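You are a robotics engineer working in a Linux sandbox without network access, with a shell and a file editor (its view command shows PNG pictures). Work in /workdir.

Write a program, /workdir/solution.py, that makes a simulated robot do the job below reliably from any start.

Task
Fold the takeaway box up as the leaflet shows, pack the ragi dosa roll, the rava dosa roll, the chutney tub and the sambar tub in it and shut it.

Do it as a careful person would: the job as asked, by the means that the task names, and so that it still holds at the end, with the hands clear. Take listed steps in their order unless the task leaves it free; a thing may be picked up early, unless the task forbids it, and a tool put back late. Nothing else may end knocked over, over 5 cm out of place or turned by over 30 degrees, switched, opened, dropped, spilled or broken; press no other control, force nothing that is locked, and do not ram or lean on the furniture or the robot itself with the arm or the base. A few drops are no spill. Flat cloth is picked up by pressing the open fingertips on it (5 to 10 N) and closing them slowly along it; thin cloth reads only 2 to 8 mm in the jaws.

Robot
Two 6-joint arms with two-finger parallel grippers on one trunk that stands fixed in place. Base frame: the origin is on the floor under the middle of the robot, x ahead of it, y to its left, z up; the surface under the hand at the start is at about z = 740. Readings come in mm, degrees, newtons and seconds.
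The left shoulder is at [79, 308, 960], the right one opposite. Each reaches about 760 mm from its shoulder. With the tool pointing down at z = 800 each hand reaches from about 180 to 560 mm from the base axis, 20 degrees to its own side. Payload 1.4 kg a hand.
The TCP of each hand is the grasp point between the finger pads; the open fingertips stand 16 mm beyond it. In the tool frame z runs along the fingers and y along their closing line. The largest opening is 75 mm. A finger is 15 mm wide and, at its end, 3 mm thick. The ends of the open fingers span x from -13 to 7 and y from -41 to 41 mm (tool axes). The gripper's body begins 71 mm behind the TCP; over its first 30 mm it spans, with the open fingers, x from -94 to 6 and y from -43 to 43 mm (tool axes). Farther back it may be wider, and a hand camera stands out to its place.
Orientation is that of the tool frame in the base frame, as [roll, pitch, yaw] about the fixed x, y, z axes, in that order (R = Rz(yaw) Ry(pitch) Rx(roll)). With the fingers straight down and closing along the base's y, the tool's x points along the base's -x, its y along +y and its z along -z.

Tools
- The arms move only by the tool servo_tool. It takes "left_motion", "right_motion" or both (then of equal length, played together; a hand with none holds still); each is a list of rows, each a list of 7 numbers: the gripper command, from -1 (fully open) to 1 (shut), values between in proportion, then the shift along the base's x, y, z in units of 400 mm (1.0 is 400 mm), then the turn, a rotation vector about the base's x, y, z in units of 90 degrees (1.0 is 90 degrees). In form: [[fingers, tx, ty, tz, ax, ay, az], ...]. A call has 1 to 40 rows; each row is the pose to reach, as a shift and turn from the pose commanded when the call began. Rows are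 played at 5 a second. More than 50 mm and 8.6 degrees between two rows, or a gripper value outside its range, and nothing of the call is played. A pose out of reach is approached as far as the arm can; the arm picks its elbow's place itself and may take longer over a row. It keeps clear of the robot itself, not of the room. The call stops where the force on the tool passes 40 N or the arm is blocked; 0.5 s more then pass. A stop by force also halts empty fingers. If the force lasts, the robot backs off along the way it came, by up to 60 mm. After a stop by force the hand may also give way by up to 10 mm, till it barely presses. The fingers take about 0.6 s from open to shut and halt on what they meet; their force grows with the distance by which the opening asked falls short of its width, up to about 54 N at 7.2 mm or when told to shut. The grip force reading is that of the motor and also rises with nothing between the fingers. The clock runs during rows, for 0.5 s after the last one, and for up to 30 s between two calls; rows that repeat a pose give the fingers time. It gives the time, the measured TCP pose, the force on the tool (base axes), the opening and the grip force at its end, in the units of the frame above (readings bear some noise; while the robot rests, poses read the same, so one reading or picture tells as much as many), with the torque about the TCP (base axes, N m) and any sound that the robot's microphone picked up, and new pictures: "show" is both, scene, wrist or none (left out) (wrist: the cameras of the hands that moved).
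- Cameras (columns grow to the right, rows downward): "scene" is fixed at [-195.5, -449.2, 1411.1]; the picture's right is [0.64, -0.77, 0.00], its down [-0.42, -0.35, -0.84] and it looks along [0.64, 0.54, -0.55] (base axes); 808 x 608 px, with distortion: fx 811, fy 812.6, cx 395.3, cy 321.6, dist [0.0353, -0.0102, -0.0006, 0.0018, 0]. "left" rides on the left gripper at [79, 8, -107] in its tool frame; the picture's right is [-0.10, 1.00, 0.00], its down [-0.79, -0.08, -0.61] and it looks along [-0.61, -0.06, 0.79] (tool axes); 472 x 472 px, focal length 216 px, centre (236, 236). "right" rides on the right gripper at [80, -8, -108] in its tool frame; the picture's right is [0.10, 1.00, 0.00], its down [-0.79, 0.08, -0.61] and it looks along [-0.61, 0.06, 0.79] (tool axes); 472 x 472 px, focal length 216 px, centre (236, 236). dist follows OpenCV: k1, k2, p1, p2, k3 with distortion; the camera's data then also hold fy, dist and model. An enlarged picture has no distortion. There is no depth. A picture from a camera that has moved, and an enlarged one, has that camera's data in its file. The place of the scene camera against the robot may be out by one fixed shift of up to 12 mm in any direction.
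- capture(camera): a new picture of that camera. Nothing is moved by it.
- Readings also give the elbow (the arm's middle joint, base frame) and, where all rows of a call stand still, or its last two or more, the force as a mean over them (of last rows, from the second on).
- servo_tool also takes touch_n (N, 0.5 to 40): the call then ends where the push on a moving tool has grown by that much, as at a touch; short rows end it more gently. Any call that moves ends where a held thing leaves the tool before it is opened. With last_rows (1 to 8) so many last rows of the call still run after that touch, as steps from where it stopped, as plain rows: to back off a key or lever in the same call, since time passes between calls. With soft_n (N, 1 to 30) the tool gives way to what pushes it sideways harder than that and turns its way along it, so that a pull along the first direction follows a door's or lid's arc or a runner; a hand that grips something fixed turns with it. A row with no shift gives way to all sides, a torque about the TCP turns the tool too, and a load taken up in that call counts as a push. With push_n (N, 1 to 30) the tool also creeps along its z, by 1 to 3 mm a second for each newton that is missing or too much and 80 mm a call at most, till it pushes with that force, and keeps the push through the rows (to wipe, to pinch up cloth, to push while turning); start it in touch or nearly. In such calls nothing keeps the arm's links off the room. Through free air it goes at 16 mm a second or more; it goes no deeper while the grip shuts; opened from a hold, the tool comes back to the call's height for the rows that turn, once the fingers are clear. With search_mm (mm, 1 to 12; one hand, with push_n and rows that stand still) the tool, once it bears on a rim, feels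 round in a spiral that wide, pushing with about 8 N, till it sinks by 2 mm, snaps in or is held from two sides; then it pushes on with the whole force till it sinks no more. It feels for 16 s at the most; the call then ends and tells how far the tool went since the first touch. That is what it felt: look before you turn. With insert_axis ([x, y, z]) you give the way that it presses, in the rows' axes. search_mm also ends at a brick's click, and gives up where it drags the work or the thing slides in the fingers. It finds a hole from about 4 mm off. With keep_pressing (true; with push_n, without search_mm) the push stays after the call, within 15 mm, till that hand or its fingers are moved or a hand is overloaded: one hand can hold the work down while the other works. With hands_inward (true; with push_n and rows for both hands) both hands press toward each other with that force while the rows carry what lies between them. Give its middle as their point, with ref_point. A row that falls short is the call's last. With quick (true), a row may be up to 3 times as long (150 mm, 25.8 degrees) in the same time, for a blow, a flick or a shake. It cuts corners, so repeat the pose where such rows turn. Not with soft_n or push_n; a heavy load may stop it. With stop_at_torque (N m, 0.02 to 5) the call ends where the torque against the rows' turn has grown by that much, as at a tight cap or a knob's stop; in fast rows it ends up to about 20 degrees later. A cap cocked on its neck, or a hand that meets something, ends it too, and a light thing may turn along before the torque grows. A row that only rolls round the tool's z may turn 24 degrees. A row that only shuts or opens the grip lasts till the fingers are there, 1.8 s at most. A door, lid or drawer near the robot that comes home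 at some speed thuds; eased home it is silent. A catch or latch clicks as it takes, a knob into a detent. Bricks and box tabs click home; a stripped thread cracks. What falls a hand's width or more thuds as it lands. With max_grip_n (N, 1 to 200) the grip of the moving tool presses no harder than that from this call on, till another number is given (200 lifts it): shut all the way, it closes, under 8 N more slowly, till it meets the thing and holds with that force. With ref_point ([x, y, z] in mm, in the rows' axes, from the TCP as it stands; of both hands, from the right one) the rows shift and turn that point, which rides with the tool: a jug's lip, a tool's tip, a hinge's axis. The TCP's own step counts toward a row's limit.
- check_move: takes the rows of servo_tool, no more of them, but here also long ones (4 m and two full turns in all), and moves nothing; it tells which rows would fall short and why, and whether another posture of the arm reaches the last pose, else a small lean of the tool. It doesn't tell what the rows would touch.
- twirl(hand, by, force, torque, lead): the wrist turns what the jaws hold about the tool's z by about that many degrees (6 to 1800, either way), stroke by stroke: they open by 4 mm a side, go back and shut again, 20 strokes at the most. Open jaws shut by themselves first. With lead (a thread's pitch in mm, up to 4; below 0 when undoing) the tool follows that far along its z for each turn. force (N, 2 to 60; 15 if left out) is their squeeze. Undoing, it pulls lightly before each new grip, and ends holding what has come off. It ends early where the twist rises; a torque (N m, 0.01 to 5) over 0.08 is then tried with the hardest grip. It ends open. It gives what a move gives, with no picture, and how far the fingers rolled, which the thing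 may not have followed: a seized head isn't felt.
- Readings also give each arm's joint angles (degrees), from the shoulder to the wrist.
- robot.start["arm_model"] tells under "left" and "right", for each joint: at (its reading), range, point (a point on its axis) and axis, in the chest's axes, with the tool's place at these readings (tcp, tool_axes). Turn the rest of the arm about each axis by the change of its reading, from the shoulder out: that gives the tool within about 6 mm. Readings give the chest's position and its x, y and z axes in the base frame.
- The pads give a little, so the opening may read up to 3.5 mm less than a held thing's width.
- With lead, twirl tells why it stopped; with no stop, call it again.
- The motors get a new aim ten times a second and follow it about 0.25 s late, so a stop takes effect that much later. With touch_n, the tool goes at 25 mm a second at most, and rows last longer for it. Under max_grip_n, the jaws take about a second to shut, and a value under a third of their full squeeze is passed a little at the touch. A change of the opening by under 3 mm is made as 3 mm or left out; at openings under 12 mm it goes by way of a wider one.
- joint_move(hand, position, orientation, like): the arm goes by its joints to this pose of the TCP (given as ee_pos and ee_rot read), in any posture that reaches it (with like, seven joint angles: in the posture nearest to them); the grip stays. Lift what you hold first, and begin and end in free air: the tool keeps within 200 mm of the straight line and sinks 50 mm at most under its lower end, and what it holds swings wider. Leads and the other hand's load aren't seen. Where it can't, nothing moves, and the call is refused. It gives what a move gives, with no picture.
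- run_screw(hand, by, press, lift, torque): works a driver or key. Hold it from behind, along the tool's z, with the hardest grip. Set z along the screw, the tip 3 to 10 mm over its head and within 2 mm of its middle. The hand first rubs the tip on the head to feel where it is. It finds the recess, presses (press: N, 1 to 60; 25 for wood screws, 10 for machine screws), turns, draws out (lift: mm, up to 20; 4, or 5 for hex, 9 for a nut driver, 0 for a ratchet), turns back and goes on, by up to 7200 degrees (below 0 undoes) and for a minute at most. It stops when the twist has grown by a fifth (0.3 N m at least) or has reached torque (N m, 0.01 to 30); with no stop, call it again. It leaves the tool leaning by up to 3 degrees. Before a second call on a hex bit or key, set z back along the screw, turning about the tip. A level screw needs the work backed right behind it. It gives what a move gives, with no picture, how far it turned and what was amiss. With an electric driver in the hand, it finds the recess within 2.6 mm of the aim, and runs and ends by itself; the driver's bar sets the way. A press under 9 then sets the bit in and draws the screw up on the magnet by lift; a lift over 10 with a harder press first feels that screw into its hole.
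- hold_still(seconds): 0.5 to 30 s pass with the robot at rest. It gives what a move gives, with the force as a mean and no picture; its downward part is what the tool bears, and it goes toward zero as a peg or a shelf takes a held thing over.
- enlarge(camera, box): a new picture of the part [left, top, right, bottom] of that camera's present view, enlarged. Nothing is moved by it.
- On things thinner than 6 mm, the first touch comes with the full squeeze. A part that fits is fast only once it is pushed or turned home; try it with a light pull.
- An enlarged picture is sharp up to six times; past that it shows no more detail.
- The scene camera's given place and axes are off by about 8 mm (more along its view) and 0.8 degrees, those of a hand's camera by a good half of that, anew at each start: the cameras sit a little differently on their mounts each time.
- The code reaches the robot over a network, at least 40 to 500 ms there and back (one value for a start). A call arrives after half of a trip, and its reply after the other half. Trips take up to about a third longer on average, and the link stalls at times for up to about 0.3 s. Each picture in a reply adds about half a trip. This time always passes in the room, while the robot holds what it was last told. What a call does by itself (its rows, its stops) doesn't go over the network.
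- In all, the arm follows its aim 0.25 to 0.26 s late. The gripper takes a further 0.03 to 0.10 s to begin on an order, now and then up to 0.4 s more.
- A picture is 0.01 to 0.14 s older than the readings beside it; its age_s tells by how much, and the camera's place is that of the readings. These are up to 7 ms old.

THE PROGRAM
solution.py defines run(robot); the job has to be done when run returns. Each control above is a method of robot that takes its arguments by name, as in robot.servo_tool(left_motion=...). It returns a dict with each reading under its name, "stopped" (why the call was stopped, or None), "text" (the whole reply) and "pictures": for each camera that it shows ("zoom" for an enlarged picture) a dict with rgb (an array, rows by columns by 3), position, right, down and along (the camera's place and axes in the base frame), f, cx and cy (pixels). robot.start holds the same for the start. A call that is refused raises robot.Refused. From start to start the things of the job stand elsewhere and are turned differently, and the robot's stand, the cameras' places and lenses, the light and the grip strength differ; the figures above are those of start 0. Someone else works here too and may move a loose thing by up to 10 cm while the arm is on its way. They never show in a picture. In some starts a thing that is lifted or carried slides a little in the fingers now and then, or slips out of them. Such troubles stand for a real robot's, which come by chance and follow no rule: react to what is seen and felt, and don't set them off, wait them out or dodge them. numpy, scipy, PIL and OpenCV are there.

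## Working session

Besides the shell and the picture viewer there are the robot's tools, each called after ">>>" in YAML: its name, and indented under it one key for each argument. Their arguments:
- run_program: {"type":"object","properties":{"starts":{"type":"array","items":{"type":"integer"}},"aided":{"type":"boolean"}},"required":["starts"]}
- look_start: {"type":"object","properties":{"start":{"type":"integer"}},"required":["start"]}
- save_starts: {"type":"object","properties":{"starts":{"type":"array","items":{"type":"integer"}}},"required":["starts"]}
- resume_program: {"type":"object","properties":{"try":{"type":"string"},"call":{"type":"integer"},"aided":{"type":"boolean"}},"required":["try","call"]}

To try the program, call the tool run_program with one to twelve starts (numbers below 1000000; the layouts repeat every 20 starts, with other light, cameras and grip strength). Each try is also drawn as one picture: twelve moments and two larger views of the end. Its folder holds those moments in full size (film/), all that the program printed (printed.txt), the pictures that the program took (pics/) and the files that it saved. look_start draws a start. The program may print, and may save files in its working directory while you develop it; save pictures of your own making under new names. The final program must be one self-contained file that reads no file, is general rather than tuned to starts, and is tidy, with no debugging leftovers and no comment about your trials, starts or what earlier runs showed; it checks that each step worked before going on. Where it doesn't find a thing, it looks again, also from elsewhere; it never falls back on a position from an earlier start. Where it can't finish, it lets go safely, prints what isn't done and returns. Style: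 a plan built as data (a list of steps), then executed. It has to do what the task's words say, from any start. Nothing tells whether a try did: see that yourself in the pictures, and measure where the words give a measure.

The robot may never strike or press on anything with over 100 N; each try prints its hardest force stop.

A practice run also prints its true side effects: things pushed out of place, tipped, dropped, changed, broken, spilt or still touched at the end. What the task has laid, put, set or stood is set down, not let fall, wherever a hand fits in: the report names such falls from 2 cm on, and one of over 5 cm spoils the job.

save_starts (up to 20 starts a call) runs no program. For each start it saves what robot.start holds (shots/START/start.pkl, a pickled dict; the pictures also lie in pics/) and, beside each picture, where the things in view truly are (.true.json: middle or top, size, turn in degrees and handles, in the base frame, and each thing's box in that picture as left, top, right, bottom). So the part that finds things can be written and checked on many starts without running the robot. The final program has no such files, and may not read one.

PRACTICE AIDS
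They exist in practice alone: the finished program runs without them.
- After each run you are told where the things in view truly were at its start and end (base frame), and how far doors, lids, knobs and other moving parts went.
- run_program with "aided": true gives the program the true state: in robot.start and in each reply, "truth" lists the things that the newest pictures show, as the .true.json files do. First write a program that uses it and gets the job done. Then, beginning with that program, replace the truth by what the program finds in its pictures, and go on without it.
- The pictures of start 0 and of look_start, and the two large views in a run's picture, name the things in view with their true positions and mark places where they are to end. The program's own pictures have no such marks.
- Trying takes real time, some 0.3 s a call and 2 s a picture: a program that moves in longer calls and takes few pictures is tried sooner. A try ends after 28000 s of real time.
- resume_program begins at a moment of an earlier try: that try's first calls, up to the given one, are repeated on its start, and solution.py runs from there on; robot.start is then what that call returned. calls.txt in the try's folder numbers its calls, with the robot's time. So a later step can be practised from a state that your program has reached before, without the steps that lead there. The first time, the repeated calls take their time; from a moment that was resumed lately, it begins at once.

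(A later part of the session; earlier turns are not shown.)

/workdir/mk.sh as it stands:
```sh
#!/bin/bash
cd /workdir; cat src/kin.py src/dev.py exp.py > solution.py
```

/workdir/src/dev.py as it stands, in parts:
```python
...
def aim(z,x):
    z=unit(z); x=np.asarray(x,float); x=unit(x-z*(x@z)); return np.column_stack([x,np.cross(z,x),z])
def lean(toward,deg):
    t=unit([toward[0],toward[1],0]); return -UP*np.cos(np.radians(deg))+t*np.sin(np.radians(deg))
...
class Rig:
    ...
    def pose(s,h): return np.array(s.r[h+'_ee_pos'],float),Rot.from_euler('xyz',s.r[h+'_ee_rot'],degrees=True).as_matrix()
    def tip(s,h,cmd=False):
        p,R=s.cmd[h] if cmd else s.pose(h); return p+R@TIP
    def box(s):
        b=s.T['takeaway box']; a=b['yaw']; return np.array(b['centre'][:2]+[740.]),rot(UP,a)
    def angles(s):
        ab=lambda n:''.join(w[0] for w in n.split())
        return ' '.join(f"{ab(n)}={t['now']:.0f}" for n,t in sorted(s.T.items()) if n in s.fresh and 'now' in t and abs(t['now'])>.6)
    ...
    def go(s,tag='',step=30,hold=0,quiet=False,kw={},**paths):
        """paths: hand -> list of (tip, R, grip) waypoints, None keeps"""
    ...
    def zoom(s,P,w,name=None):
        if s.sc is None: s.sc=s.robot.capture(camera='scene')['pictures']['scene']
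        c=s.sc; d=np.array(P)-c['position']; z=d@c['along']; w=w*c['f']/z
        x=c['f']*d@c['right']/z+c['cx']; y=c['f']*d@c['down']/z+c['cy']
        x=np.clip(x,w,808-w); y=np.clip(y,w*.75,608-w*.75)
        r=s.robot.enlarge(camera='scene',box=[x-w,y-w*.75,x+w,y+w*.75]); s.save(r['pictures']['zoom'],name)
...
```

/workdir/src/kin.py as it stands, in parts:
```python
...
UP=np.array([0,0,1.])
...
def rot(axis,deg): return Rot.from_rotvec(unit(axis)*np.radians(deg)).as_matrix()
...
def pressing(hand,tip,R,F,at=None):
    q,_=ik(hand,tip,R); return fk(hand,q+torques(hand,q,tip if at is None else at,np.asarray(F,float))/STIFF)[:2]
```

>>> run_program:
  starts: [13]
  aided: true

```text
start 13: the program ran to its end; ended at 50 s after 35 calls; force stops 0; side effects: dosa box is still touched; picture: runs/013_start13/film.png
truly, at the start (base frame, mm): takeaway box middle [446.0, 59.0, 741.0], turned 149.0 degrees; ragi dosa roll middle [572.0, -518.0, 756.0], turned -151.0 degrees; takeaway box inside top [445.0, 57.0, 743.0], turned 149.0 degrees; rava dosa roll middle [518.0, -545.0, 756.0], turned -154.0 degrees; chutney tub middle [396.0, 349.0, 754.0], turned 160.0 degrees; sambar tub middle [618.0, 324.0, 754.0], turned -48.0 degrees; takeaway box right side middle [345.0, 119.0, 741.0], turned to 0.0 degrees (shut 90.0, open 0.0); takeaway box right back ear middle [282.0, 14.0, 741.0], turned to 0.0 degrees (shut 90.0, open 0.0); takeaway box right front ear middle [407.0, 224.0, 741.0], turned to -0.0 degrees (shut 90.0, open 0.0); takeaway box back wall middle [383.0, -47.0, 741.0], turned to -0.0 degrees (shut 90.0, open 0.0); takeaway box front wall middle [509.0, 165.0, 741.0], turned to -0.0 degrees (shut 90.0, open 0.0);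 takeaway box wall top middle [524.0, 191.0, 741.0], turned to -0.0 degrees (shut 90.0, open 0.0); takeaway box right lid wing middle [229.0, -97.0, 741.0], turned to 0.0 degrees (shut 90.0, open 0.0); takeaway box inner wall middle [539.0, 216.0, 741.0], turned to -0.0 degrees (shut 90.0, open 0.0); takeaway box left side middle [548.0, -1.0, 741.0], turned to 0.0 degrees (shut 90.0, open 0.0); takeaway box lid middle [323.0, -149.0, 741.0], turned to 0.0 degrees (shut 90.0, open 0.0)
truly, at the end (base frame, mm): takeaway box middle [447.0, 59.0, 741.0], turned 149.0 degrees; ragi dosa roll middle [572.0, -518.0, 756.0], turned -151.0 degrees; takeaway box inside top [446.0, 58.0, 743.0], turned 149.0 degrees; rava dosa roll middle [518.0, -545.0, 756.0], turned -154.0 degrees; chutney tub middle [396.0, 349.0, 754.0], turned 160.0 degrees; sambar tub middle [618.0, 324.0, 754.0], turned -48.0 degrees; takeaway box right side middle [345.0, 119.0, 742.0], turned to 0.4 degrees (shut 90.0, open 0.0); takeaway box left side middle [548.0, -1.0, 741.0], turned to 0.1 degrees (shut 90.0, open 0.0); takeaway box back wall middle [384.0, -47.0, 741.0], turned to 0.1 degrees (shut 90.0, open 0.0); takeaway box right front ear middle [408.0, 225.0, 742.0], turned to -0.0 degrees (shut 90.0, open 0.0); takeaway box left back ear middle [486.0, -107.0, 742.0], turned to 0.1 degrees (shut 90.0, open 0.0); takeaway box right back ear middle [283.0, 14.0, 742.0], turned to 0.1 degrees (shut 90.0, open 0.0); takeaway box front wall middle [510.0, 165.0, 741.0], turned to -0.0 degrees (shut 90.0, open 0.0); takeaway box left front ear middle [611.0, 104.0, 742.0], turned to -0.0 degrees (shut 90.0, open 0.0); takeaway box wall top middle [525.0, 191.0, 742.0], turned to -0.0 degrees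 (shut 90.0, open 0.0); takeaway box inner wall middle [540.0, 216.0, 742.0], turned to -0.0 degrees (shut 90.0, open 0.0)
truly, parts that move: takeaway box right side turns from 90 (shut) to 0 (open) degrees: 0 at the start, 0 to 7.6 on the way, 0.4 at the end; takeaway box right back ear turns from 90 (shut) to 0 (open) degrees: 0 at the start, 0 to 0.1 on the way, 0.1 at the end; takeaway box right front ear turns from 90 (shut) to 0 (open) degrees: -0 at the start, -0 to -0 on the way, -0 at the end; takeaway box back wall turns from 90 (shut) to 0 (open) degrees: -0 at the start, -0 to 0.1 on the way, 0.1 at the end; takeaway box front wall turns from 90 (shut) to 0 (open) degrees: -0 at the start, -0 to -0 on the way, -0 at the end; takeaway box wall top turns from 90 (shut) to 0 (open) degrees: -0 at the start, -0 to -0 on the way, -0 at the end; takeaway box right lid wing turns from 90 (shut) to 0 (open) degrees: 0 at the start, 0 to 0 on the way, 0 at the end; takeaway box inner wall turns from 90 (shut) to 0 (open) degrees: -0 at the start, -0 to -0 on the way, -0 at the end
down t=10 r:[454.   20.8 734.4] e[18.8 32.  27.4] F[ 1. -2. 27.] w0 box[446  59 741],149,0 
A z0 -1.474698331786385
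  in m-50.6,0.5 lean8 F-6,-1  [0. 0.]
  8 m-49.9,7.4 lean8 F-3,-2 rs=7 [0. 0.]
  16 m-17.9,22.6 lean15 F1,-2  [0. 0.]
   rest 
B z0 -1.5670461454536735
  in m-49.2,1.6 lean9 F-3,-3  [1. 0.]
  8 m-48.7,8.1 lean9 F-9,-4 rs=8 [1. 0.]
  16 m-12.2,25.6 lean16 F4,-2  [1. 0.]
   rest 
C z0 -2.8798476779801376
  in m-50.1,0.1 lean20 F-2,-2 rs=1 [0. 0.]
  8 m-22.2,20.3 lean26 F1,-3  [0. 0.]
   rest 
  40 m-30.9,26.0 lean40 F-1,-3  [0. 0.]
  60 m-20.0,34.8 lean40 F0,-5  [0. 0.]
  75 m-9.7,38.5 lean40 F-2,2  [0. 0.]
  95 m4.1,44.0 lean15 F-4,1  [0. 0.]
  120 m21.2,38.4 lean15 F-6,1  [0. 0.]
  150 m35.0,22.6 lean15 F-3,1  [0. 0.]
  165 m39.6,13.7 lean15 F-5,2  [0. 0.]
  178 m41.6,4.7 lean15 F-2,2  [0. 0.]
  back m-27.2,33.7 lean15 F2,-0  [0. 0.]
```

```bash
cd /workdir; cat > exp.py <<'E'
cs=lambda a:(np.cos(np.radians(a)),np.sin(np.radians(a)))
def run(robot):
    g=Rig(robot); o,B=g.box(); W=lambda u,v,z:o+B@np.array([u,v,z],float); U,V=B[:,0],B[:,1]
    Rr=aim(lean([.5,.8],25),[-1,0,0])
    g.go('pre',left=[(W(160,-120,80),aim(lean(-U,5),-V),1)],right=[(W(-30,0,80),Rr,1)],quiet=True)
    g.go('',step=15,right=[(W(-30,0,4),)],quiet=True)
    g.go('down',step=5,right=[pressing('right',W(-30,0,2),Rr,-22*UP)],hold=2)
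    o,B=g.box(); U,V=B[:,0],B[:,1]
    H,N=W(125,-93.2,0),V
    P=lambda r,a,z=0:H-N*r*cs(a)[0]+UP*(r*cs(a)[1]+z)+off
    R=aim(lean(N,8),U); off=R[:,1]*np.sign(R[:,1]@N)*37.5; gr=-1
    g.go('',left=[(P(68,0,25),R,gr)],quiet=True)
    g.go('touch',step=10,left=[(P(68,0,-4),)],hold=1,quiet=True)
    z0=g.tip('left')[2]-P(0,0)[2]
    def st(tag,*w,step=6):
        g.go('',step=step,left=[(x,) for x in w],quiet=True,hold=2); t=g.tip('left')-P(0,0); F=np.array(g.r['left_wrist_force']); e=g.tip('left')-g.tip('left',1)
        print(f"  {tag} m{t@N:.1f},{t[2]:.1f} e{e@N:.1f},{e[2]:.1f} F{F@N:.0f},{F[2]:.0f} {g.angles()} {(g.box()[0]-o)[:2]} {g.T['takeaway box']['tilt']}")
    st('in',P(68,0,z0+.5),P(47,0,z0+.5))
    st('up',*[P(47,a,z0+2) for a in (15,30,40,50,60,70)])
    st('off',P(70,60))
    R=aim(lean(N,15),U); off=-N*3
    g.go('',left=[(P(85,40),),(P(85,20),R,1),(P(70,0,3),)],quiet=True)
    st('push',*[P(42,a,2) for a in range(10,131,10)],step=10)
    st('back',*[P(42,a,2) for a in range(130,40,-10)],step=10)
    off=np.zeros(3); R=aim(lean(-U,25),U)
    g.go('',left=[(W(125,-135,70),),(W(120,-105,75),R,-1),(W(120,-105,25),),(W(120,-93,25),)],quiet=True)
    g.go('grip',left=[(None,None,1)],hold=3)
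    H,N=W(91.6,-93,0),-U; t0=g.tip('left',1)
    for a in (2,4,7,10,15,20,30,40,50):
        Q=rot(np.cross(U,UP),a); g.go('',left=[(H+Q@(t0-H),Q@R)],quiet=True); st(a,None)
    g.go('',left=[(None,None,-.3)],hold=2); 
    g.go('',left=[(g.tip('left',1)+UP*60,aim(-UP,U))])
    R=aim(lean(-U,45),-V)
    g.go('',left=[(W(175,-10,70),R,1),(W(165,-10,3),),(W(135,-10,3),)],quiet=True)
    H=W(91.6,-10,0)
    for a in (40,60,75): st(a,P(40,a))
    g.go('',left=[(P(42,80),aim(lean(-U,15),-V))],quiet=True)
    for a in (95,120): st(a,P(42,a-10,2),P(42,a,2))
    g.zoom(W(60,-50,10),120)
    st('back',*[P(42,a,2) for a in range(120,40,-10)],step=12)
    g.zoom(W(60,-50,10),150)
E
./mk.sh
```

```text
(no output)
```

>>> run_program:
  starts: [13]
  aided: true

```text
start 13: the program ran to its end; ended at 74 s after 43 calls; force stops 0; side effects: dosa box is still touched; picture: runs/014_start13/film.png
truly, at the start (base frame, mm): takeaway box middle [446.0, 59.0, 741.0], turned 149.0 degrees; ragi dosa roll middle [572.0, -518.0, 756.0], turned -151.0 degrees; takeaway box inside top [445.0, 57.0, 743.0], turned 149.0 degrees; rava dosa roll middle [518.0, -545.0, 756.0], turned -154.0 degrees; chutney tub middle [396.0, 349.0, 754.0], turned 160.0 degrees; sambar tub middle [618.0, 324.0, 754.0], turned -48.0 degrees; takeaway box right side middle [345.0, 119.0, 741.0], turned to 0.0 degrees (shut 90.0, open 0.0); takeaway box right back ear middle [282.0, 14.0, 741.0], turned to 0.0 degrees (shut 90.0, open 0.0); takeaway box right front ear middle [407.0, 224.0, 741.0], turned to -0.0 degrees (shut 90.0, open 0.0); takeaway box back wall middle [383.0, -47.0, 741.0], turned to -0.0 degrees (shut 90.0, open 0.0); takeaway box front wall middle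 [509.0, 165.0, 741.0], turned to -0.0 degrees (shut 90.0, open 0.0); takeaway box wall top middle [524.0, 191.0, 741.0], turned to -0.0 degrees (shut 90.0, open 0.0); takeaway box right lid wing middle [229.0, -97.0, 741.0], turned to 0.0 degrees (shut 90.0, open 0.0); takeaway box inner wall middle [539.0, 216.0, 741.0], turned to -0.0 degrees (shut 90.0, open 0.0); takeaway box left side middle [548.0, -1.0, 741.0], turned to 0.0 degrees (shut 90.0, open 0.0); takeaway box lid middle [323.0, -149.0, 741.0], turned to 0.0 degrees (shut 90.0, open 0.0)
truly, at the end (base frame, mm): takeaway box middle [446.0, 59.0, 741.0], turned 149.0 degrees; ragi dosa roll middle [572.0, -518.0, 756.0], turned -151.0 degrees; takeaway box inside top [446.0, 58.0, 743.0], turned 149.0 degrees; rava dosa roll middle [518.0, -545.0, 756.0], turned -154.0 degrees; chutney tub middle [396.0, 349.0, 754.0], turned 160.0 degrees; sambar tub middle [618.0, 324.0, 754.0], turned -48.0 degrees; takeaway box right side middle [346.0, 118.0, 751.0], turned to 21.8 degrees (shut 90.0, open 0.0); takeaway box left side middle [548.0, -1.0, 742.0], turned to 0.1 degrees (shut 90.0, open 0.0); takeaway box right front ear middle [409.0, 204.0, 776.0], turned to 64.8 degrees (shut 90.0, open 0.0); takeaway box back wall middle [384.0, -47.0, 741.0], turned to 0.1 degrees (shut 90.0, open 0.0); takeaway box right back ear middle [284.0, 13.0, 751.0], turned to 0.1 degrees (shut 90.0, open 0.0); takeaway box front wall middle [509.0, 165.0, 742.0], turned to 0.0 degrees (shut 90.0, open 0.0); takeaway box left back ear middle [485.0, -106.0, 742.0], turned to 0.1 degrees (shut 90.0, open 0.0); takeaway box left front ear middle [610.0, 104.0, 742.0], turned to -0.0 degrees (shut 90.0, open 0.0);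 takeaway box wall top middle [525.0, 191.0, 742.0], turned to -0.0 degrees (shut 90.0, open 0.0); takeaway box inner wall middle [540.0, 216.0, 742.0], turned to -0.0 degrees (shut 90.0, open 0.0)
truly, parts that move: takeaway box right side turns from 90 (shut) to 0 (open) degrees: 0 at the start, 0 to 48.5 on the way, 21.8 at the end; takeaway box right back ear turns from 90 (shut) to 0 (open) degrees: 0 at the start, 0 to 0.1 on the way, 0.1 at the end; takeaway box right front ear turns from 90 (shut) to 0 (open) degrees: -0 at the start, -0 to 126 on the way, 64.8 at the end; takeaway box back wall turns from 90 (shut) to 0 (open) degrees: -0 at the start, -0 to 0.1 on the way, 0.1 at the end; takeaway box front wall turns from 90 (shut) to 0 (open) degrees: -0 at the start, -0 to -0 on the way, 0 at the end; takeaway box wall top turns from 90 (shut) to 0 (open) degrees: -0 at the start, -0 to -0 on the way, -0 at the end; takeaway box right lid wing turns from 90 (shut) to 0 (open) degrees: 0 at the start, 0 to 0 on the way, 0 at the end; takeaway box inner wall turns from 90 (shut) to 0 (open) degrees: -0 at the start, -0 to -0 on the way, -0 at the end
down t=10 r:[465.6  39.5 736.3] e[17.  29.5 27.4] F[-2. -2. 24.] w0 box[446  59 741],149,0 
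  in m-56.8,-1.9 e-9.8,-1.4 F-6,-1  [0. 0.] 0
  up m-32.4,45.1 e-16.3,0.0 F-7,5 rfe=54 [0. 0.] 0
  off m-35.5,59.7 e-0.5,-0.9 F1,-1 rfe=25 [0. 0.] 0
  push m24.1,33.6 e-2.9,-0.6 F-2,1 rfe=126 [0. 0.] 0
  back m-27.6,33.6 e-0.6,-0.5 F0,0 rfe=65 [0. 0.] 0
grip t=35 l:[390.1 200.8 765.4] e[-0.9  0.3  0.4] F[0. 0. 0.] w2 box[446  59 741],149,0 rfe=91
  2 m-28.5,26.5 e-1.0,0.5 F-3,0 rfe=90 rs=2 [0. 0.] 0
  4 m-27.4,28.0 e-0.8,1.0 F-3,1 rfe=91 rs=4 [0. 0.] 0
  7 m-26.2,29.3 e-1.0,1.0 F-3,4 rfe=91 rs=7 [0. 0.] 0
  10 m-24.6,31.3 e-1.0,1.7 F-4,3 rfe=91 rs=10 [0. 0.] 0
  15 m-22.1,33.7 e-1.2,2.2 F-4,6 rfe=91 rs=15 [0. 0.] 0
  20 m-19.0,36.2 e-0.9,3.0 F-4,8 rfe=91 rs=20 [0. 0.] 0
  30 m-13.1,40.5 e-1.0,4.6 F-3,9 rfe=90 rs=30 [0. 0.] 0
  40 m-6.5,44.1 e-0.8,6.7 F-1,9 rfe=91 rs=40 [0. 0.] 0
  50 m-0.6,45.7 e-1.5,7.9 F0,11 rfe=91 rs=48 [0. 0.] 0
 t=55 l:[414.5 186.9 777.5] e[-1.6  1.4 -0.3] F[ 4. -2. -1.] w48 box[446  59 741],149,0 rfe=68 rs=22
 t=56 l:[415.9 185.1 836.9] e[-0.2 -0.3 -0.9] F[ 6. -2. -0.] w48 box[446  59 741],149,0 rfe=65 rs=22
 t=60 l:[306.2 154.3 759.7] e[-29.2  17.2  16.7] F[-1. -0.  4.] w0 box[446  59 741],149,0 rfe=65 rs=22 | left hand out of reach, approached as far as the arm can: row 18 (row 18: the arm would meet the robot's body; short by 17.0 mm and 0.0 degrees)
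  40 m-30.8,25.8 e-0.1,0.1 F-1,1 rfe=65 rs=22 [0. 0.] 0
  60 m-20.1,33.6 e-0.1,-1.1 F-0,-3 rfe=65 rs=22 [0. 0.] 0
  75 m-10.9,38.1 e-0.5,-0.6 F-0,-4 rfe=65 rs=22 [0. 0.] 0
  95 m3.9,44.4 e0.3,0.5 F-3,1 rfe=65 rs=22 [0. 0.] 0
  120 m21.3,37.5 e0.3,-0.9 F-2,1 rfe=65 rs=22 [0. 0.] 0
  back m-27.2,33.9 e-0.2,-0.3 F2,-2 rfe=65 rs=22 [0. 0.] 0
```

```bash
cd /workdir; cat > exp.py <<'E'
cs=lambda a:(np.cos(np.radians(a)),np.sin(np.radians(a)))
def run(robot):
    g=Rig(robot); o,B=g.box(); W=lambda u,v,z:o+B@np.array([u,v,z],float); U,V=B[:,0],B[:,1]
    Rr=aim(lean([.5,.8],25),[-1,0,0])
    g.go('pre',left=[(W(160,-20,80),aim(lean(-U,5),-V),1)],right=[(W(-30,20,80),Rr,1)],quiet=True)
    g.go('',step=15,right=[(W(-30,20,4),)],quiet=True)
    g.go('down',step=5,right=[pressing('right',W(-30,20,2),Rr,-22*UP)],hold=2)
    for name,ln,Fn,tl in [('A',8,7,0),('B',8,7,8),('C',2,10,0),('D',15,10,-8)]:
        o,B=g.box(); U,V=B[:,0],B[:,1]
        H,N=W(91.6,0,0),-U
        R=rot(N,tl)@aim(lean(N,ln),-V); off=R[:,1]*np.sign(R[:,1]@N)*37.5
        C=lambda r,a,z=0:H-N*r*cs(a)[0]+UP*(r*cs(a)[1]+z)
        g.go('',left=[(g.tip('left')+UP*30,),(C(60,0,25)+off,R,-1)],quiet=True)
        g.go('touch',step=10,left=[(C(60,0,-4)+off,)],hold=1,quiet=True)
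        z0=g.tip('left')[2]-off[2]-740
        print(name,'z0',z0)
        def st(tag,*w):
            g.go('',step=8,left=[pressing('left',c+off,R,F,c) for c,F in w],quiet=True); t=g.tip('left')-off-H; F=np.array(g.r['left_wrist_force'])
            print(f"  {tag} m{t@N:.1f},{t[2]:.1f} lean{np.degrees(np.arcsin(g.pose('left')[1][:,2]@N)):.0f} F{F@N:.0f},{F[2]:.0f} {g.angles()} {(g.box()[0]-o)[:2]}")
        st('in',(C(60,0,z0),-UP*1),(C(53,0,z0),N*3-UP*2),(C(53,0,z0),N*Fn-UP*4))
        for a in (6,12,20,30,40):
            st(a,(C(53,a,z0-1),Fn*(N*cs(a)[0]-UP*cs(a)[1])))
            if g.T['right side']['now']<a/2-2: break
        g.go('',left=[(C(70,45)+off,R)],quiet=True); print('   rest',g.angles())
        if g.T['right side']['now']>8: break
    R=aim(lean(-U,30),-V); off=-N*3
    g.go('',left=[(W(165,-40,60),R,1),(W(158,-40,3),),(W(140,-40,3),)],quiet=True); H=W(91.6,-40,0)
    for a in (20,40,60,75): st(a,(C(48,a),0*N))
    R=aim(lean(-U,15),-V)
    for a in (95,120,150,165,178): st(a,(C(44,a-10,2),0*N),(C(44,a,2),0*N))
    g.zoom(W(60,-20,10),120)
    st('back',*[(C(42,a,2),0*N) for a in range(170,40,-20)])
    g.zoom(W(60,-20,10),150)
E
./mk.sh
```

```text
(no output)
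```

>>> run_program:
  starts: [13]
  aided: true

```text
start 13: the program ran to its end; ended at 58 s after 42 calls; force stops 0; side effects: dosa box is still touched; picture: runs/015_start13/film.png
truly, at the start (base frame, mm): takeaway box middle [446.0, 59.0, 741.0], turned 149.0 degrees; ragi dosa roll middle [572.0, -518.0, 756.0], turned -151.0 degrees; takeaway box inside top [445.0, 57.0, 743.0], turned 149.0 degrees; rava dosa roll middle [518.0, -545.0, 756.0], turned -154.0 degrees; chutney tub middle [396.0, 349.0, 754.0], turned 160.0 degrees; sambar tub middle [618.0, 324.0, 754.0], turned -48.0 degrees; takeaway box right side middle [345.0, 119.0, 741.0], turned to 0.0 degrees (shut 90.0, open 0.0); takeaway box right back ear middle [282.0, 14.0, 741.0], turned to 0.0 degrees (shut 90.0, open 0.0); takeaway box right front ear middle [407.0, 224.0, 741.0], turned to -0.0 degrees (shut 90.0, open 0.0); takeaway box back wall middle [383.0, -47.0, 741.0], turned to -0.0 degrees (shut 90.0, open 0.0); takeaway box front wall middle [509.0, 165.0, 741.0], turned to -0.0 degrees (shut 90.0, open 0.0); takeaway box wall top middle [524.0, 191.0, 741.0], turned to -0.0 degrees (shut 90.0, open 0.0); takeaway box right lid wing middle [229.0, -97.0, 741.0], turned to 0.0 degrees (shut 90.0, open 0.0); takeaway box inner wall middle [539.0, 216.0, 741.0], turned to -0.0 degrees (shut 90.0, open 0.0); takeaway box left side middle [548.0, -1.0, 741.0], turned to 0.0 degrees (shut 90.0, open 0.0); takeaway box lid middle [323.0, -149.0, 741.0], turned to 0.0 degrees (shut 90.0, open 0.0)
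truly, at the end (base frame, mm): takeaway box middle [447.0, 59.0, 741.0], turned 149.0 degrees; ragi dosa roll middle [572.0, -518.0, 756.0], turned -151.0 degrees; takeaway box inside top [446.0, 57.0, 743.0], turned 149.0 degrees; rava dosa roll middle [518.0, -545.0, 756.0], turned -154.0 degrees; chutney tub middle [396.0, 349.0, 754.0], turned 160.0 degrees; sambar tub middle [618.0, 324.0, 754.0], turned -48.0 degrees; takeaway box right side middle [345.0, 119.0, 741.0], turned to 0.0 degrees (shut 90.0, open 0.0); takeaway box left side middle [549.0, -1.0, 742.0], turned to 0.1 degrees (shut 90.0, open 0.0); takeaway box right front ear middle [408.0, 225.0, 742.0], turned to 0.0 degrees (shut 90.0, open 0.0); takeaway box back wall middle [384.0, -47.0, 741.0], turned to 0.1 degrees (shut 90.0, open 0.0); takeaway box left back ear middle [486.0, -107.0, 742.0], turned to 0.1 degrees (shut 90.0, open 0.0); takeaway box front wall middle [510.0, 165.0, 742.0], turned to 0.0 degrees (shut 90.0, open 0.0); takeaway box right back ear middle [283.0, 14.0, 742.0], turned to 0.1 degrees (shut 90.0, open 0.0); takeaway box wall top middle [525.0, 191.0, 742.0], turned to -0.0 degrees (shut 90.0, open 0.0); takeaway box left front ear middle [611.0, 104.0, 742.0], turned to -0.0 degrees (shut 90.0, open 0.0); takeaway box inner wall middle [540.0, 216.0, 742.0], turned to -0.0 degrees (shut 90.0, open 0.0)
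truly, parts that move: takeaway box right side turns from 90 (shut) to 0 (open) degrees: 0 at the start, 0 to 9 on the way, 0 at the end; takeaway box right back ear turns from 90 (shut) to 0 (open) degrees: 0 at the start, 0 to 0.1 on the way, 0.1 at the end; takeaway box right front ear turns from 90 (shut) to 0 (open) degrees: -0 at the start, -0 to -0 on the way, 0 at the end; takeaway box back wall turns from 90 (shut) to 0 (open) degrees: -0 at the start, -0 to 0.1 on the way, 0.1 at the end; takeaway box front wall turns from 90 (shut) to 0 (open) degrees: -0 at the start, -0 to -0 on the way, 0 at the end; takeaway box wall top turns from 90 (shut) to 0 (open) degrees: -0 at the start, -0 to -0 on the way, -0 at the end; takeaway box right lid wing turns from 90 (shut) to 0 (open) degrees: 0 at the start, 0 to 0 on the way, 0 at the end; takeaway box inner wall turns from 90 (shut) to 0 (open) degrees: -0 at the start, -0 to -0 on the way, -0 at the end
down t=10 r:[455.1  22.6 737. ] e[16.6 29.1 26.2] F[-1. -3. 25.] w0 box[446  59 741],149,0 
A z0 -1.4671426978154614
  in m-51.1,-0.4 lean8 F-7,2  [0. 0.]
  6 m-50.7,2.5 lean8 F-5,-3 rs=3 [0. 0.]
  12 m-50.4,7.2 lean8 F-1,-6 rs=8 [0. 0.]
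  20 m-23.9,20.5 lean13 F-0,-1  [0. 0.]
   rest 
B z0 -0.04266347915154256
  in m-50.9,1.0 lean8 F-1,3  [0. 0.]
  6 m-29.2,10.7 lean13 F-0,-2  [0. 0.]
   rest 
C z0 -0.7989600041071299
  in m-50.1,0.6 lean2 F-11,2  [0. 0.]
  6 m-50.2,2.9 lean2 F-8,-2 rs=2 [0. 0.]
  12 m-50.0,9.0 lean2 F-16,-1 rs=9 [1. 0.]
  20 m-14.4,21.0 lean10 F1,-2  [1. 0.]
   rest 
D z0 -2.029888125580669
  in m-50.7,-0.3 lean15 F-4,5  [0. 0.]
  6 m-50.1,2.6 lean15 F-6,-4 rs=2 [0. 0.]
  12 m-49.8,8.1 lean15 F-7,-5 rs=8 [0. 0.]
  20 m-15.1,28.5 lean22 F0,-2  [0. 0.]
   rest 
  20 m-44.6,15.8 lean30 F0,-3  [0. 0.]
  40 m-36.9,30.6 lean30 F-0,-2  [0. 0.]
  60 m-23.9,40.9 lean30 F-0,-3  [0. 0.]
  75 m-11.5,47.5 lean30 F-2,1  [0. 0.]
  95 m4.8,45.7 lean15 F-3,1  [0. 0.]
  120 m22.3,40.2 lean15 F-2,0  [0. 0.]
  150 m37.2,23.3 lean15 F-3,2  [0. 0.]
  165 m42.0,13.6 lean15 F-5,2  [0. 0.]
  178 m44.8,3.7 lean15 F-6,3  [0. 0.]
  back m-26.8,33.7 lean15 F3,-1  [0. 0.]
```

```bash
cd /workdir; python3 - <<'E'
s=open('exp.py').read()
s=s.replace("Rr=aim(lean([.5,.8],25),[-1,0,0])","Rr=aim(lean([0,1],30),[-1,0,0])").replace("W(-30,20,","W(20,0,")
s=s.replace("[('A',8,7,0),('B',8,7,8),('C',2,10,0),('D',15,10,-8)]","[('A',8,14,0),('B',8,20,0),('C',25,20,0)]")
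s=s.replace("(C(53,0,z0),N*Fn-UP*4))","(C(53,0,z0),N*Fn-UP*(3+.25*Fn)))").replace("(6,12,20,30,40)","(6,10,14,18,24,32,40)").replace("z0-1)","z0-.1*Fn)")
s=s.replace("for c,F in w],quiet=True);","for c,F in w],right=[pressing('right',hp,Rr,-25*UP-.4*N*(F@N)) for c,F in w],quiet=True);")
s=s.replace("    for name,ln","    hp=W(20,0,2)\n    for name,ln")
s=s.replace("{(g.box()[0]-o)[:2]}\")","{(g.box()[0]-o)[:2]} {g.T['takeaway box']['tilt']}\")")
s=s.replace("    for a in (20,40,60,75)","    hp=W(20,0,2); g.go('',right=[(hp+UP*20,Rr),(W(-20,30,20),),(W(-20,30,4),)],quiet=True); hp=W(-20,30,2)\n    for a in (20,40,60,75)")
open('exp.py','w').write(s)
E
./mk.sh
```

```text
(no output)
```

>>> run_program:
  starts: [13]
  aided: true

```text
start 13: the program ran to its end; ended at 53 s after 37 calls; force stops 0; side effects: dosa box is still touched; picture: runs/016_start13/film.png
truly, at the start (base frame, mm): takeaway box middle [446.0, 59.0, 741.0], turned 149.0 degrees; ragi dosa roll middle [572.0, -518.0, 756.0], turned -151.0 degrees; takeaway box inside top [445.0, 57.0, 743.0], turned 149.0 degrees; rava dosa roll middle [518.0, -545.0, 756.0], turned -154.0 degrees; chutney tub middle [396.0, 349.0, 754.0], turned 160.0 degrees; sambar tub middle [618.0, 324.0, 754.0], turned -48.0 degrees; takeaway box right side middle [345.0, 119.0, 741.0], turned to 0.0 degrees (shut 90.0, open 0.0); takeaway box right back ear middle [282.0, 14.0, 741.0], turned to 0.0 degrees (shut 90.0, open 0.0); takeaway box right front ear middle [407.0, 224.0, 741.0], turned to -0.0 degrees (shut 90.0, open 0.0); takeaway box back wall middle [383.0, -47.0, 741.0], turned to -0.0 degrees (shut 90.0, open 0.0); takeaway box front wall middle [509.0, 165.0, 741.0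], turned to -0.0 degrees (shut 90.0, open 0.0); takeaway box wall top middle [524.0, 191.0, 741.0], turned to -0.0 degrees (shut 90.0, open 0.0); takeaway box right lid wing middle [229.0, -97.0, 741.0], turned to 0.0 degrees (shut 90.0, open 0.0); takeaway box inner wall middle [539.0, 216.0, 741.0], turned to -0.0 degrees (shut 90.0, open 0.0); takeaway box left side middle [548.0, -1.0, 741.0], turned to 0.0 degrees (shut 90.0, open 0.0); takeaway box lid middle [323.0, -149.0, 741.0], turned to 0.0 degrees (shut 90.0, open 0.0)
truly, at the end (base frame, mm): takeaway box middle [448.0, 58.0, 741.0], turned 149.0 degrees; ragi dosa roll middle [572.0, -518.0, 756.0], turned -151.0 degrees; takeaway box inside top [448.0, 56.0, 743.0], turned 149.0 degrees; rava dosa roll middle [518.0, -545.0, 756.0], turned -154.0 degrees; chutney tub middle [396.0, 349.0, 754.0], turned 160.0 degrees; sambar tub middle [618.0, 324.0, 754.0], turned -48.0 degrees; takeaway box right side middle [348.0, 118.0, 746.0], turned to 9.0 degrees (shut 90.0, open 0.0); takeaway box back wall middle [385.0, -48.0, 741.0], turned to 0.1 degrees (shut 90.0, open 0.0); takeaway box right front ear middle [411.0, 223.0, 746.0], turned to 0.0 degrees (shut 90.0, open 0.0); takeaway box left side middle [550.0, -3.0, 741.0], turned to 0.1 degrees (shut 90.0, open 0.0); takeaway box left back ear middle [486.0, -108.0, 742.0], turned to 0.1 degrees (shut 90.0, open 0.0); takeaway box front wall middle [512.0, 163.0, 742.0], turned to 0.0 degrees (shut 90.0, open 0.0); takeaway box right back ear middle [284.0, 13.0, 746.0], turned to 0.0 degrees (shut 90.0, open 0.0); takeaway box wall top middle [528.0, 189.0, 742.0], turned to -0.0 degrees (shut 90.0, open 0.0); takeaway box left front ear middle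 [613.0, 102.0, 742.0], turned to 0.0 degrees (shut 90.0, open 0.0); takeaway box inner wall middle [543.0, 214.0, 742.0], turned to -0.0 degrees (shut 90.0, open 0.0)
truly, parts that move: takeaway box right side turns from 90 (shut) to 0 (open) degrees: 0 at the start, 0 to 30.9 on the way, 9 at the end; takeaway box right back ear turns from 90 (shut) to 0 (open) degrees: 0 at the start, 0 to 0.1 on the way, 0 at the end; takeaway box right front ear turns from 90 (shut) to 0 (open) degrees: -0 at the start, -0 to -0 on the way, 0 at the end; takeaway box back wall turns from 90 (shut) to 0 (open) degrees: -0 at the start, -0 to 0.1 on the way, 0.1 at the end; takeaway box front wall turns from 90 (shut) to 0 (open) degrees: -0 at the start, -0 to -0 on the way, 0 at the end; takeaway box wall top turns from 90 (shut) to 0 (open) degrees: -0 at the start, -0 to -0 on the way, -0 at the end; takeaway box right lid wing turns from 90 (shut) to 0 (open) degrees: 0 at the start, 0 to 0 on the way, 0 at the end; takeaway box inner wall turns from 90 (shut) to 0 (open) degrees: -0 at the start, -0 to -0 on the way, -0 at the end
down t=10 r:[425.9  66.5 737.5] e[ 4.3 31.3 32. ] F[ 0. -1. 22.] w0 box[446  59 741],149,0 
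A z0 -1.363280385867597
  in m-49.6,-0.2 lean8 F-11,5  [0. 0.] 0
  6 m-48.7,3.6 lean8 F-4,-2 rs=3 [0. 0.] 0
  10 m-48.6,7.2 lean8 F-12,-6 rs=7 [0. 0.] 0
  14 m-48.5,9.4 lean8 F-11,-4 rs=10 [0. 0.] 0
  18 m-47.8,13.1 lean8 F-11,-3 rs=14 [0. 0.] 0
  24 m-3.3,30.5 lean17 F3,-3  [0. 0.] 0
   rest 
B z0 -1.1593456831974436
  in m-47.9,0.8 lean9 F-20,0  [0. 0.] 0
  6 m-47.2,4.2 lean9 F-16,-5 rs=4 [0. 0.] 0
  10 m-47.2,6.3 lean9 F-16,-3 rs=6 [0. 0.] 0
  14 m-46.9,9.5 lean9 F-15,-6 rs=9 [0. 0.] 0
  18 m-46.6,12.1 lean8 F-15,-4 rs=12 [0. 0.] 0
  24 m-45.7,16.4 lean8 F-13,-4 rs=17 [0. 0.] 0
  32 m-43.9,22.4 lean8 F-13,-3 rs=25 [1. 0.] 0
  40 m-41.6,27.2 lean7 F-12,-2 rs=31 [1. 0.] 0
   rest rs=9
  20 m-45.2,16.4 lean30 F0,-2 rs=9 [ 2. -2.] 0
  40 m-36.5,31.0 lean30 F-1,-3 rs=9 [ 2. -2.] 0
  60 m-23.9,41.4 lean30 F-3,0 rs=9 [ 2. -1.] 0
  75 m-12.2,47.0 lean30 F-3,1 rs=9 [ 2. -1.] 0
  95 m3.6,46.5 lean15 F-3,2 rs=9 [ 2. -1.] 0
  120 m20.8,40.2 lean15 F-3,1 rs=9 [ 2. -1.] 0
  150 m37.0,24.9 lean15 F-2,2 rs=9 [ 2. -1.] 0
  165 m41.5,14.1 lean15 F-2,-0 rs=9 [ 2. -1.] 0
  178 m44.1,4.2 lean15 F-4,1 rs=9 [ 2. -1.] 0
  back m-27.4,33.7 lean15 F1,1 rs=9 [ 2. -1.] 0
```

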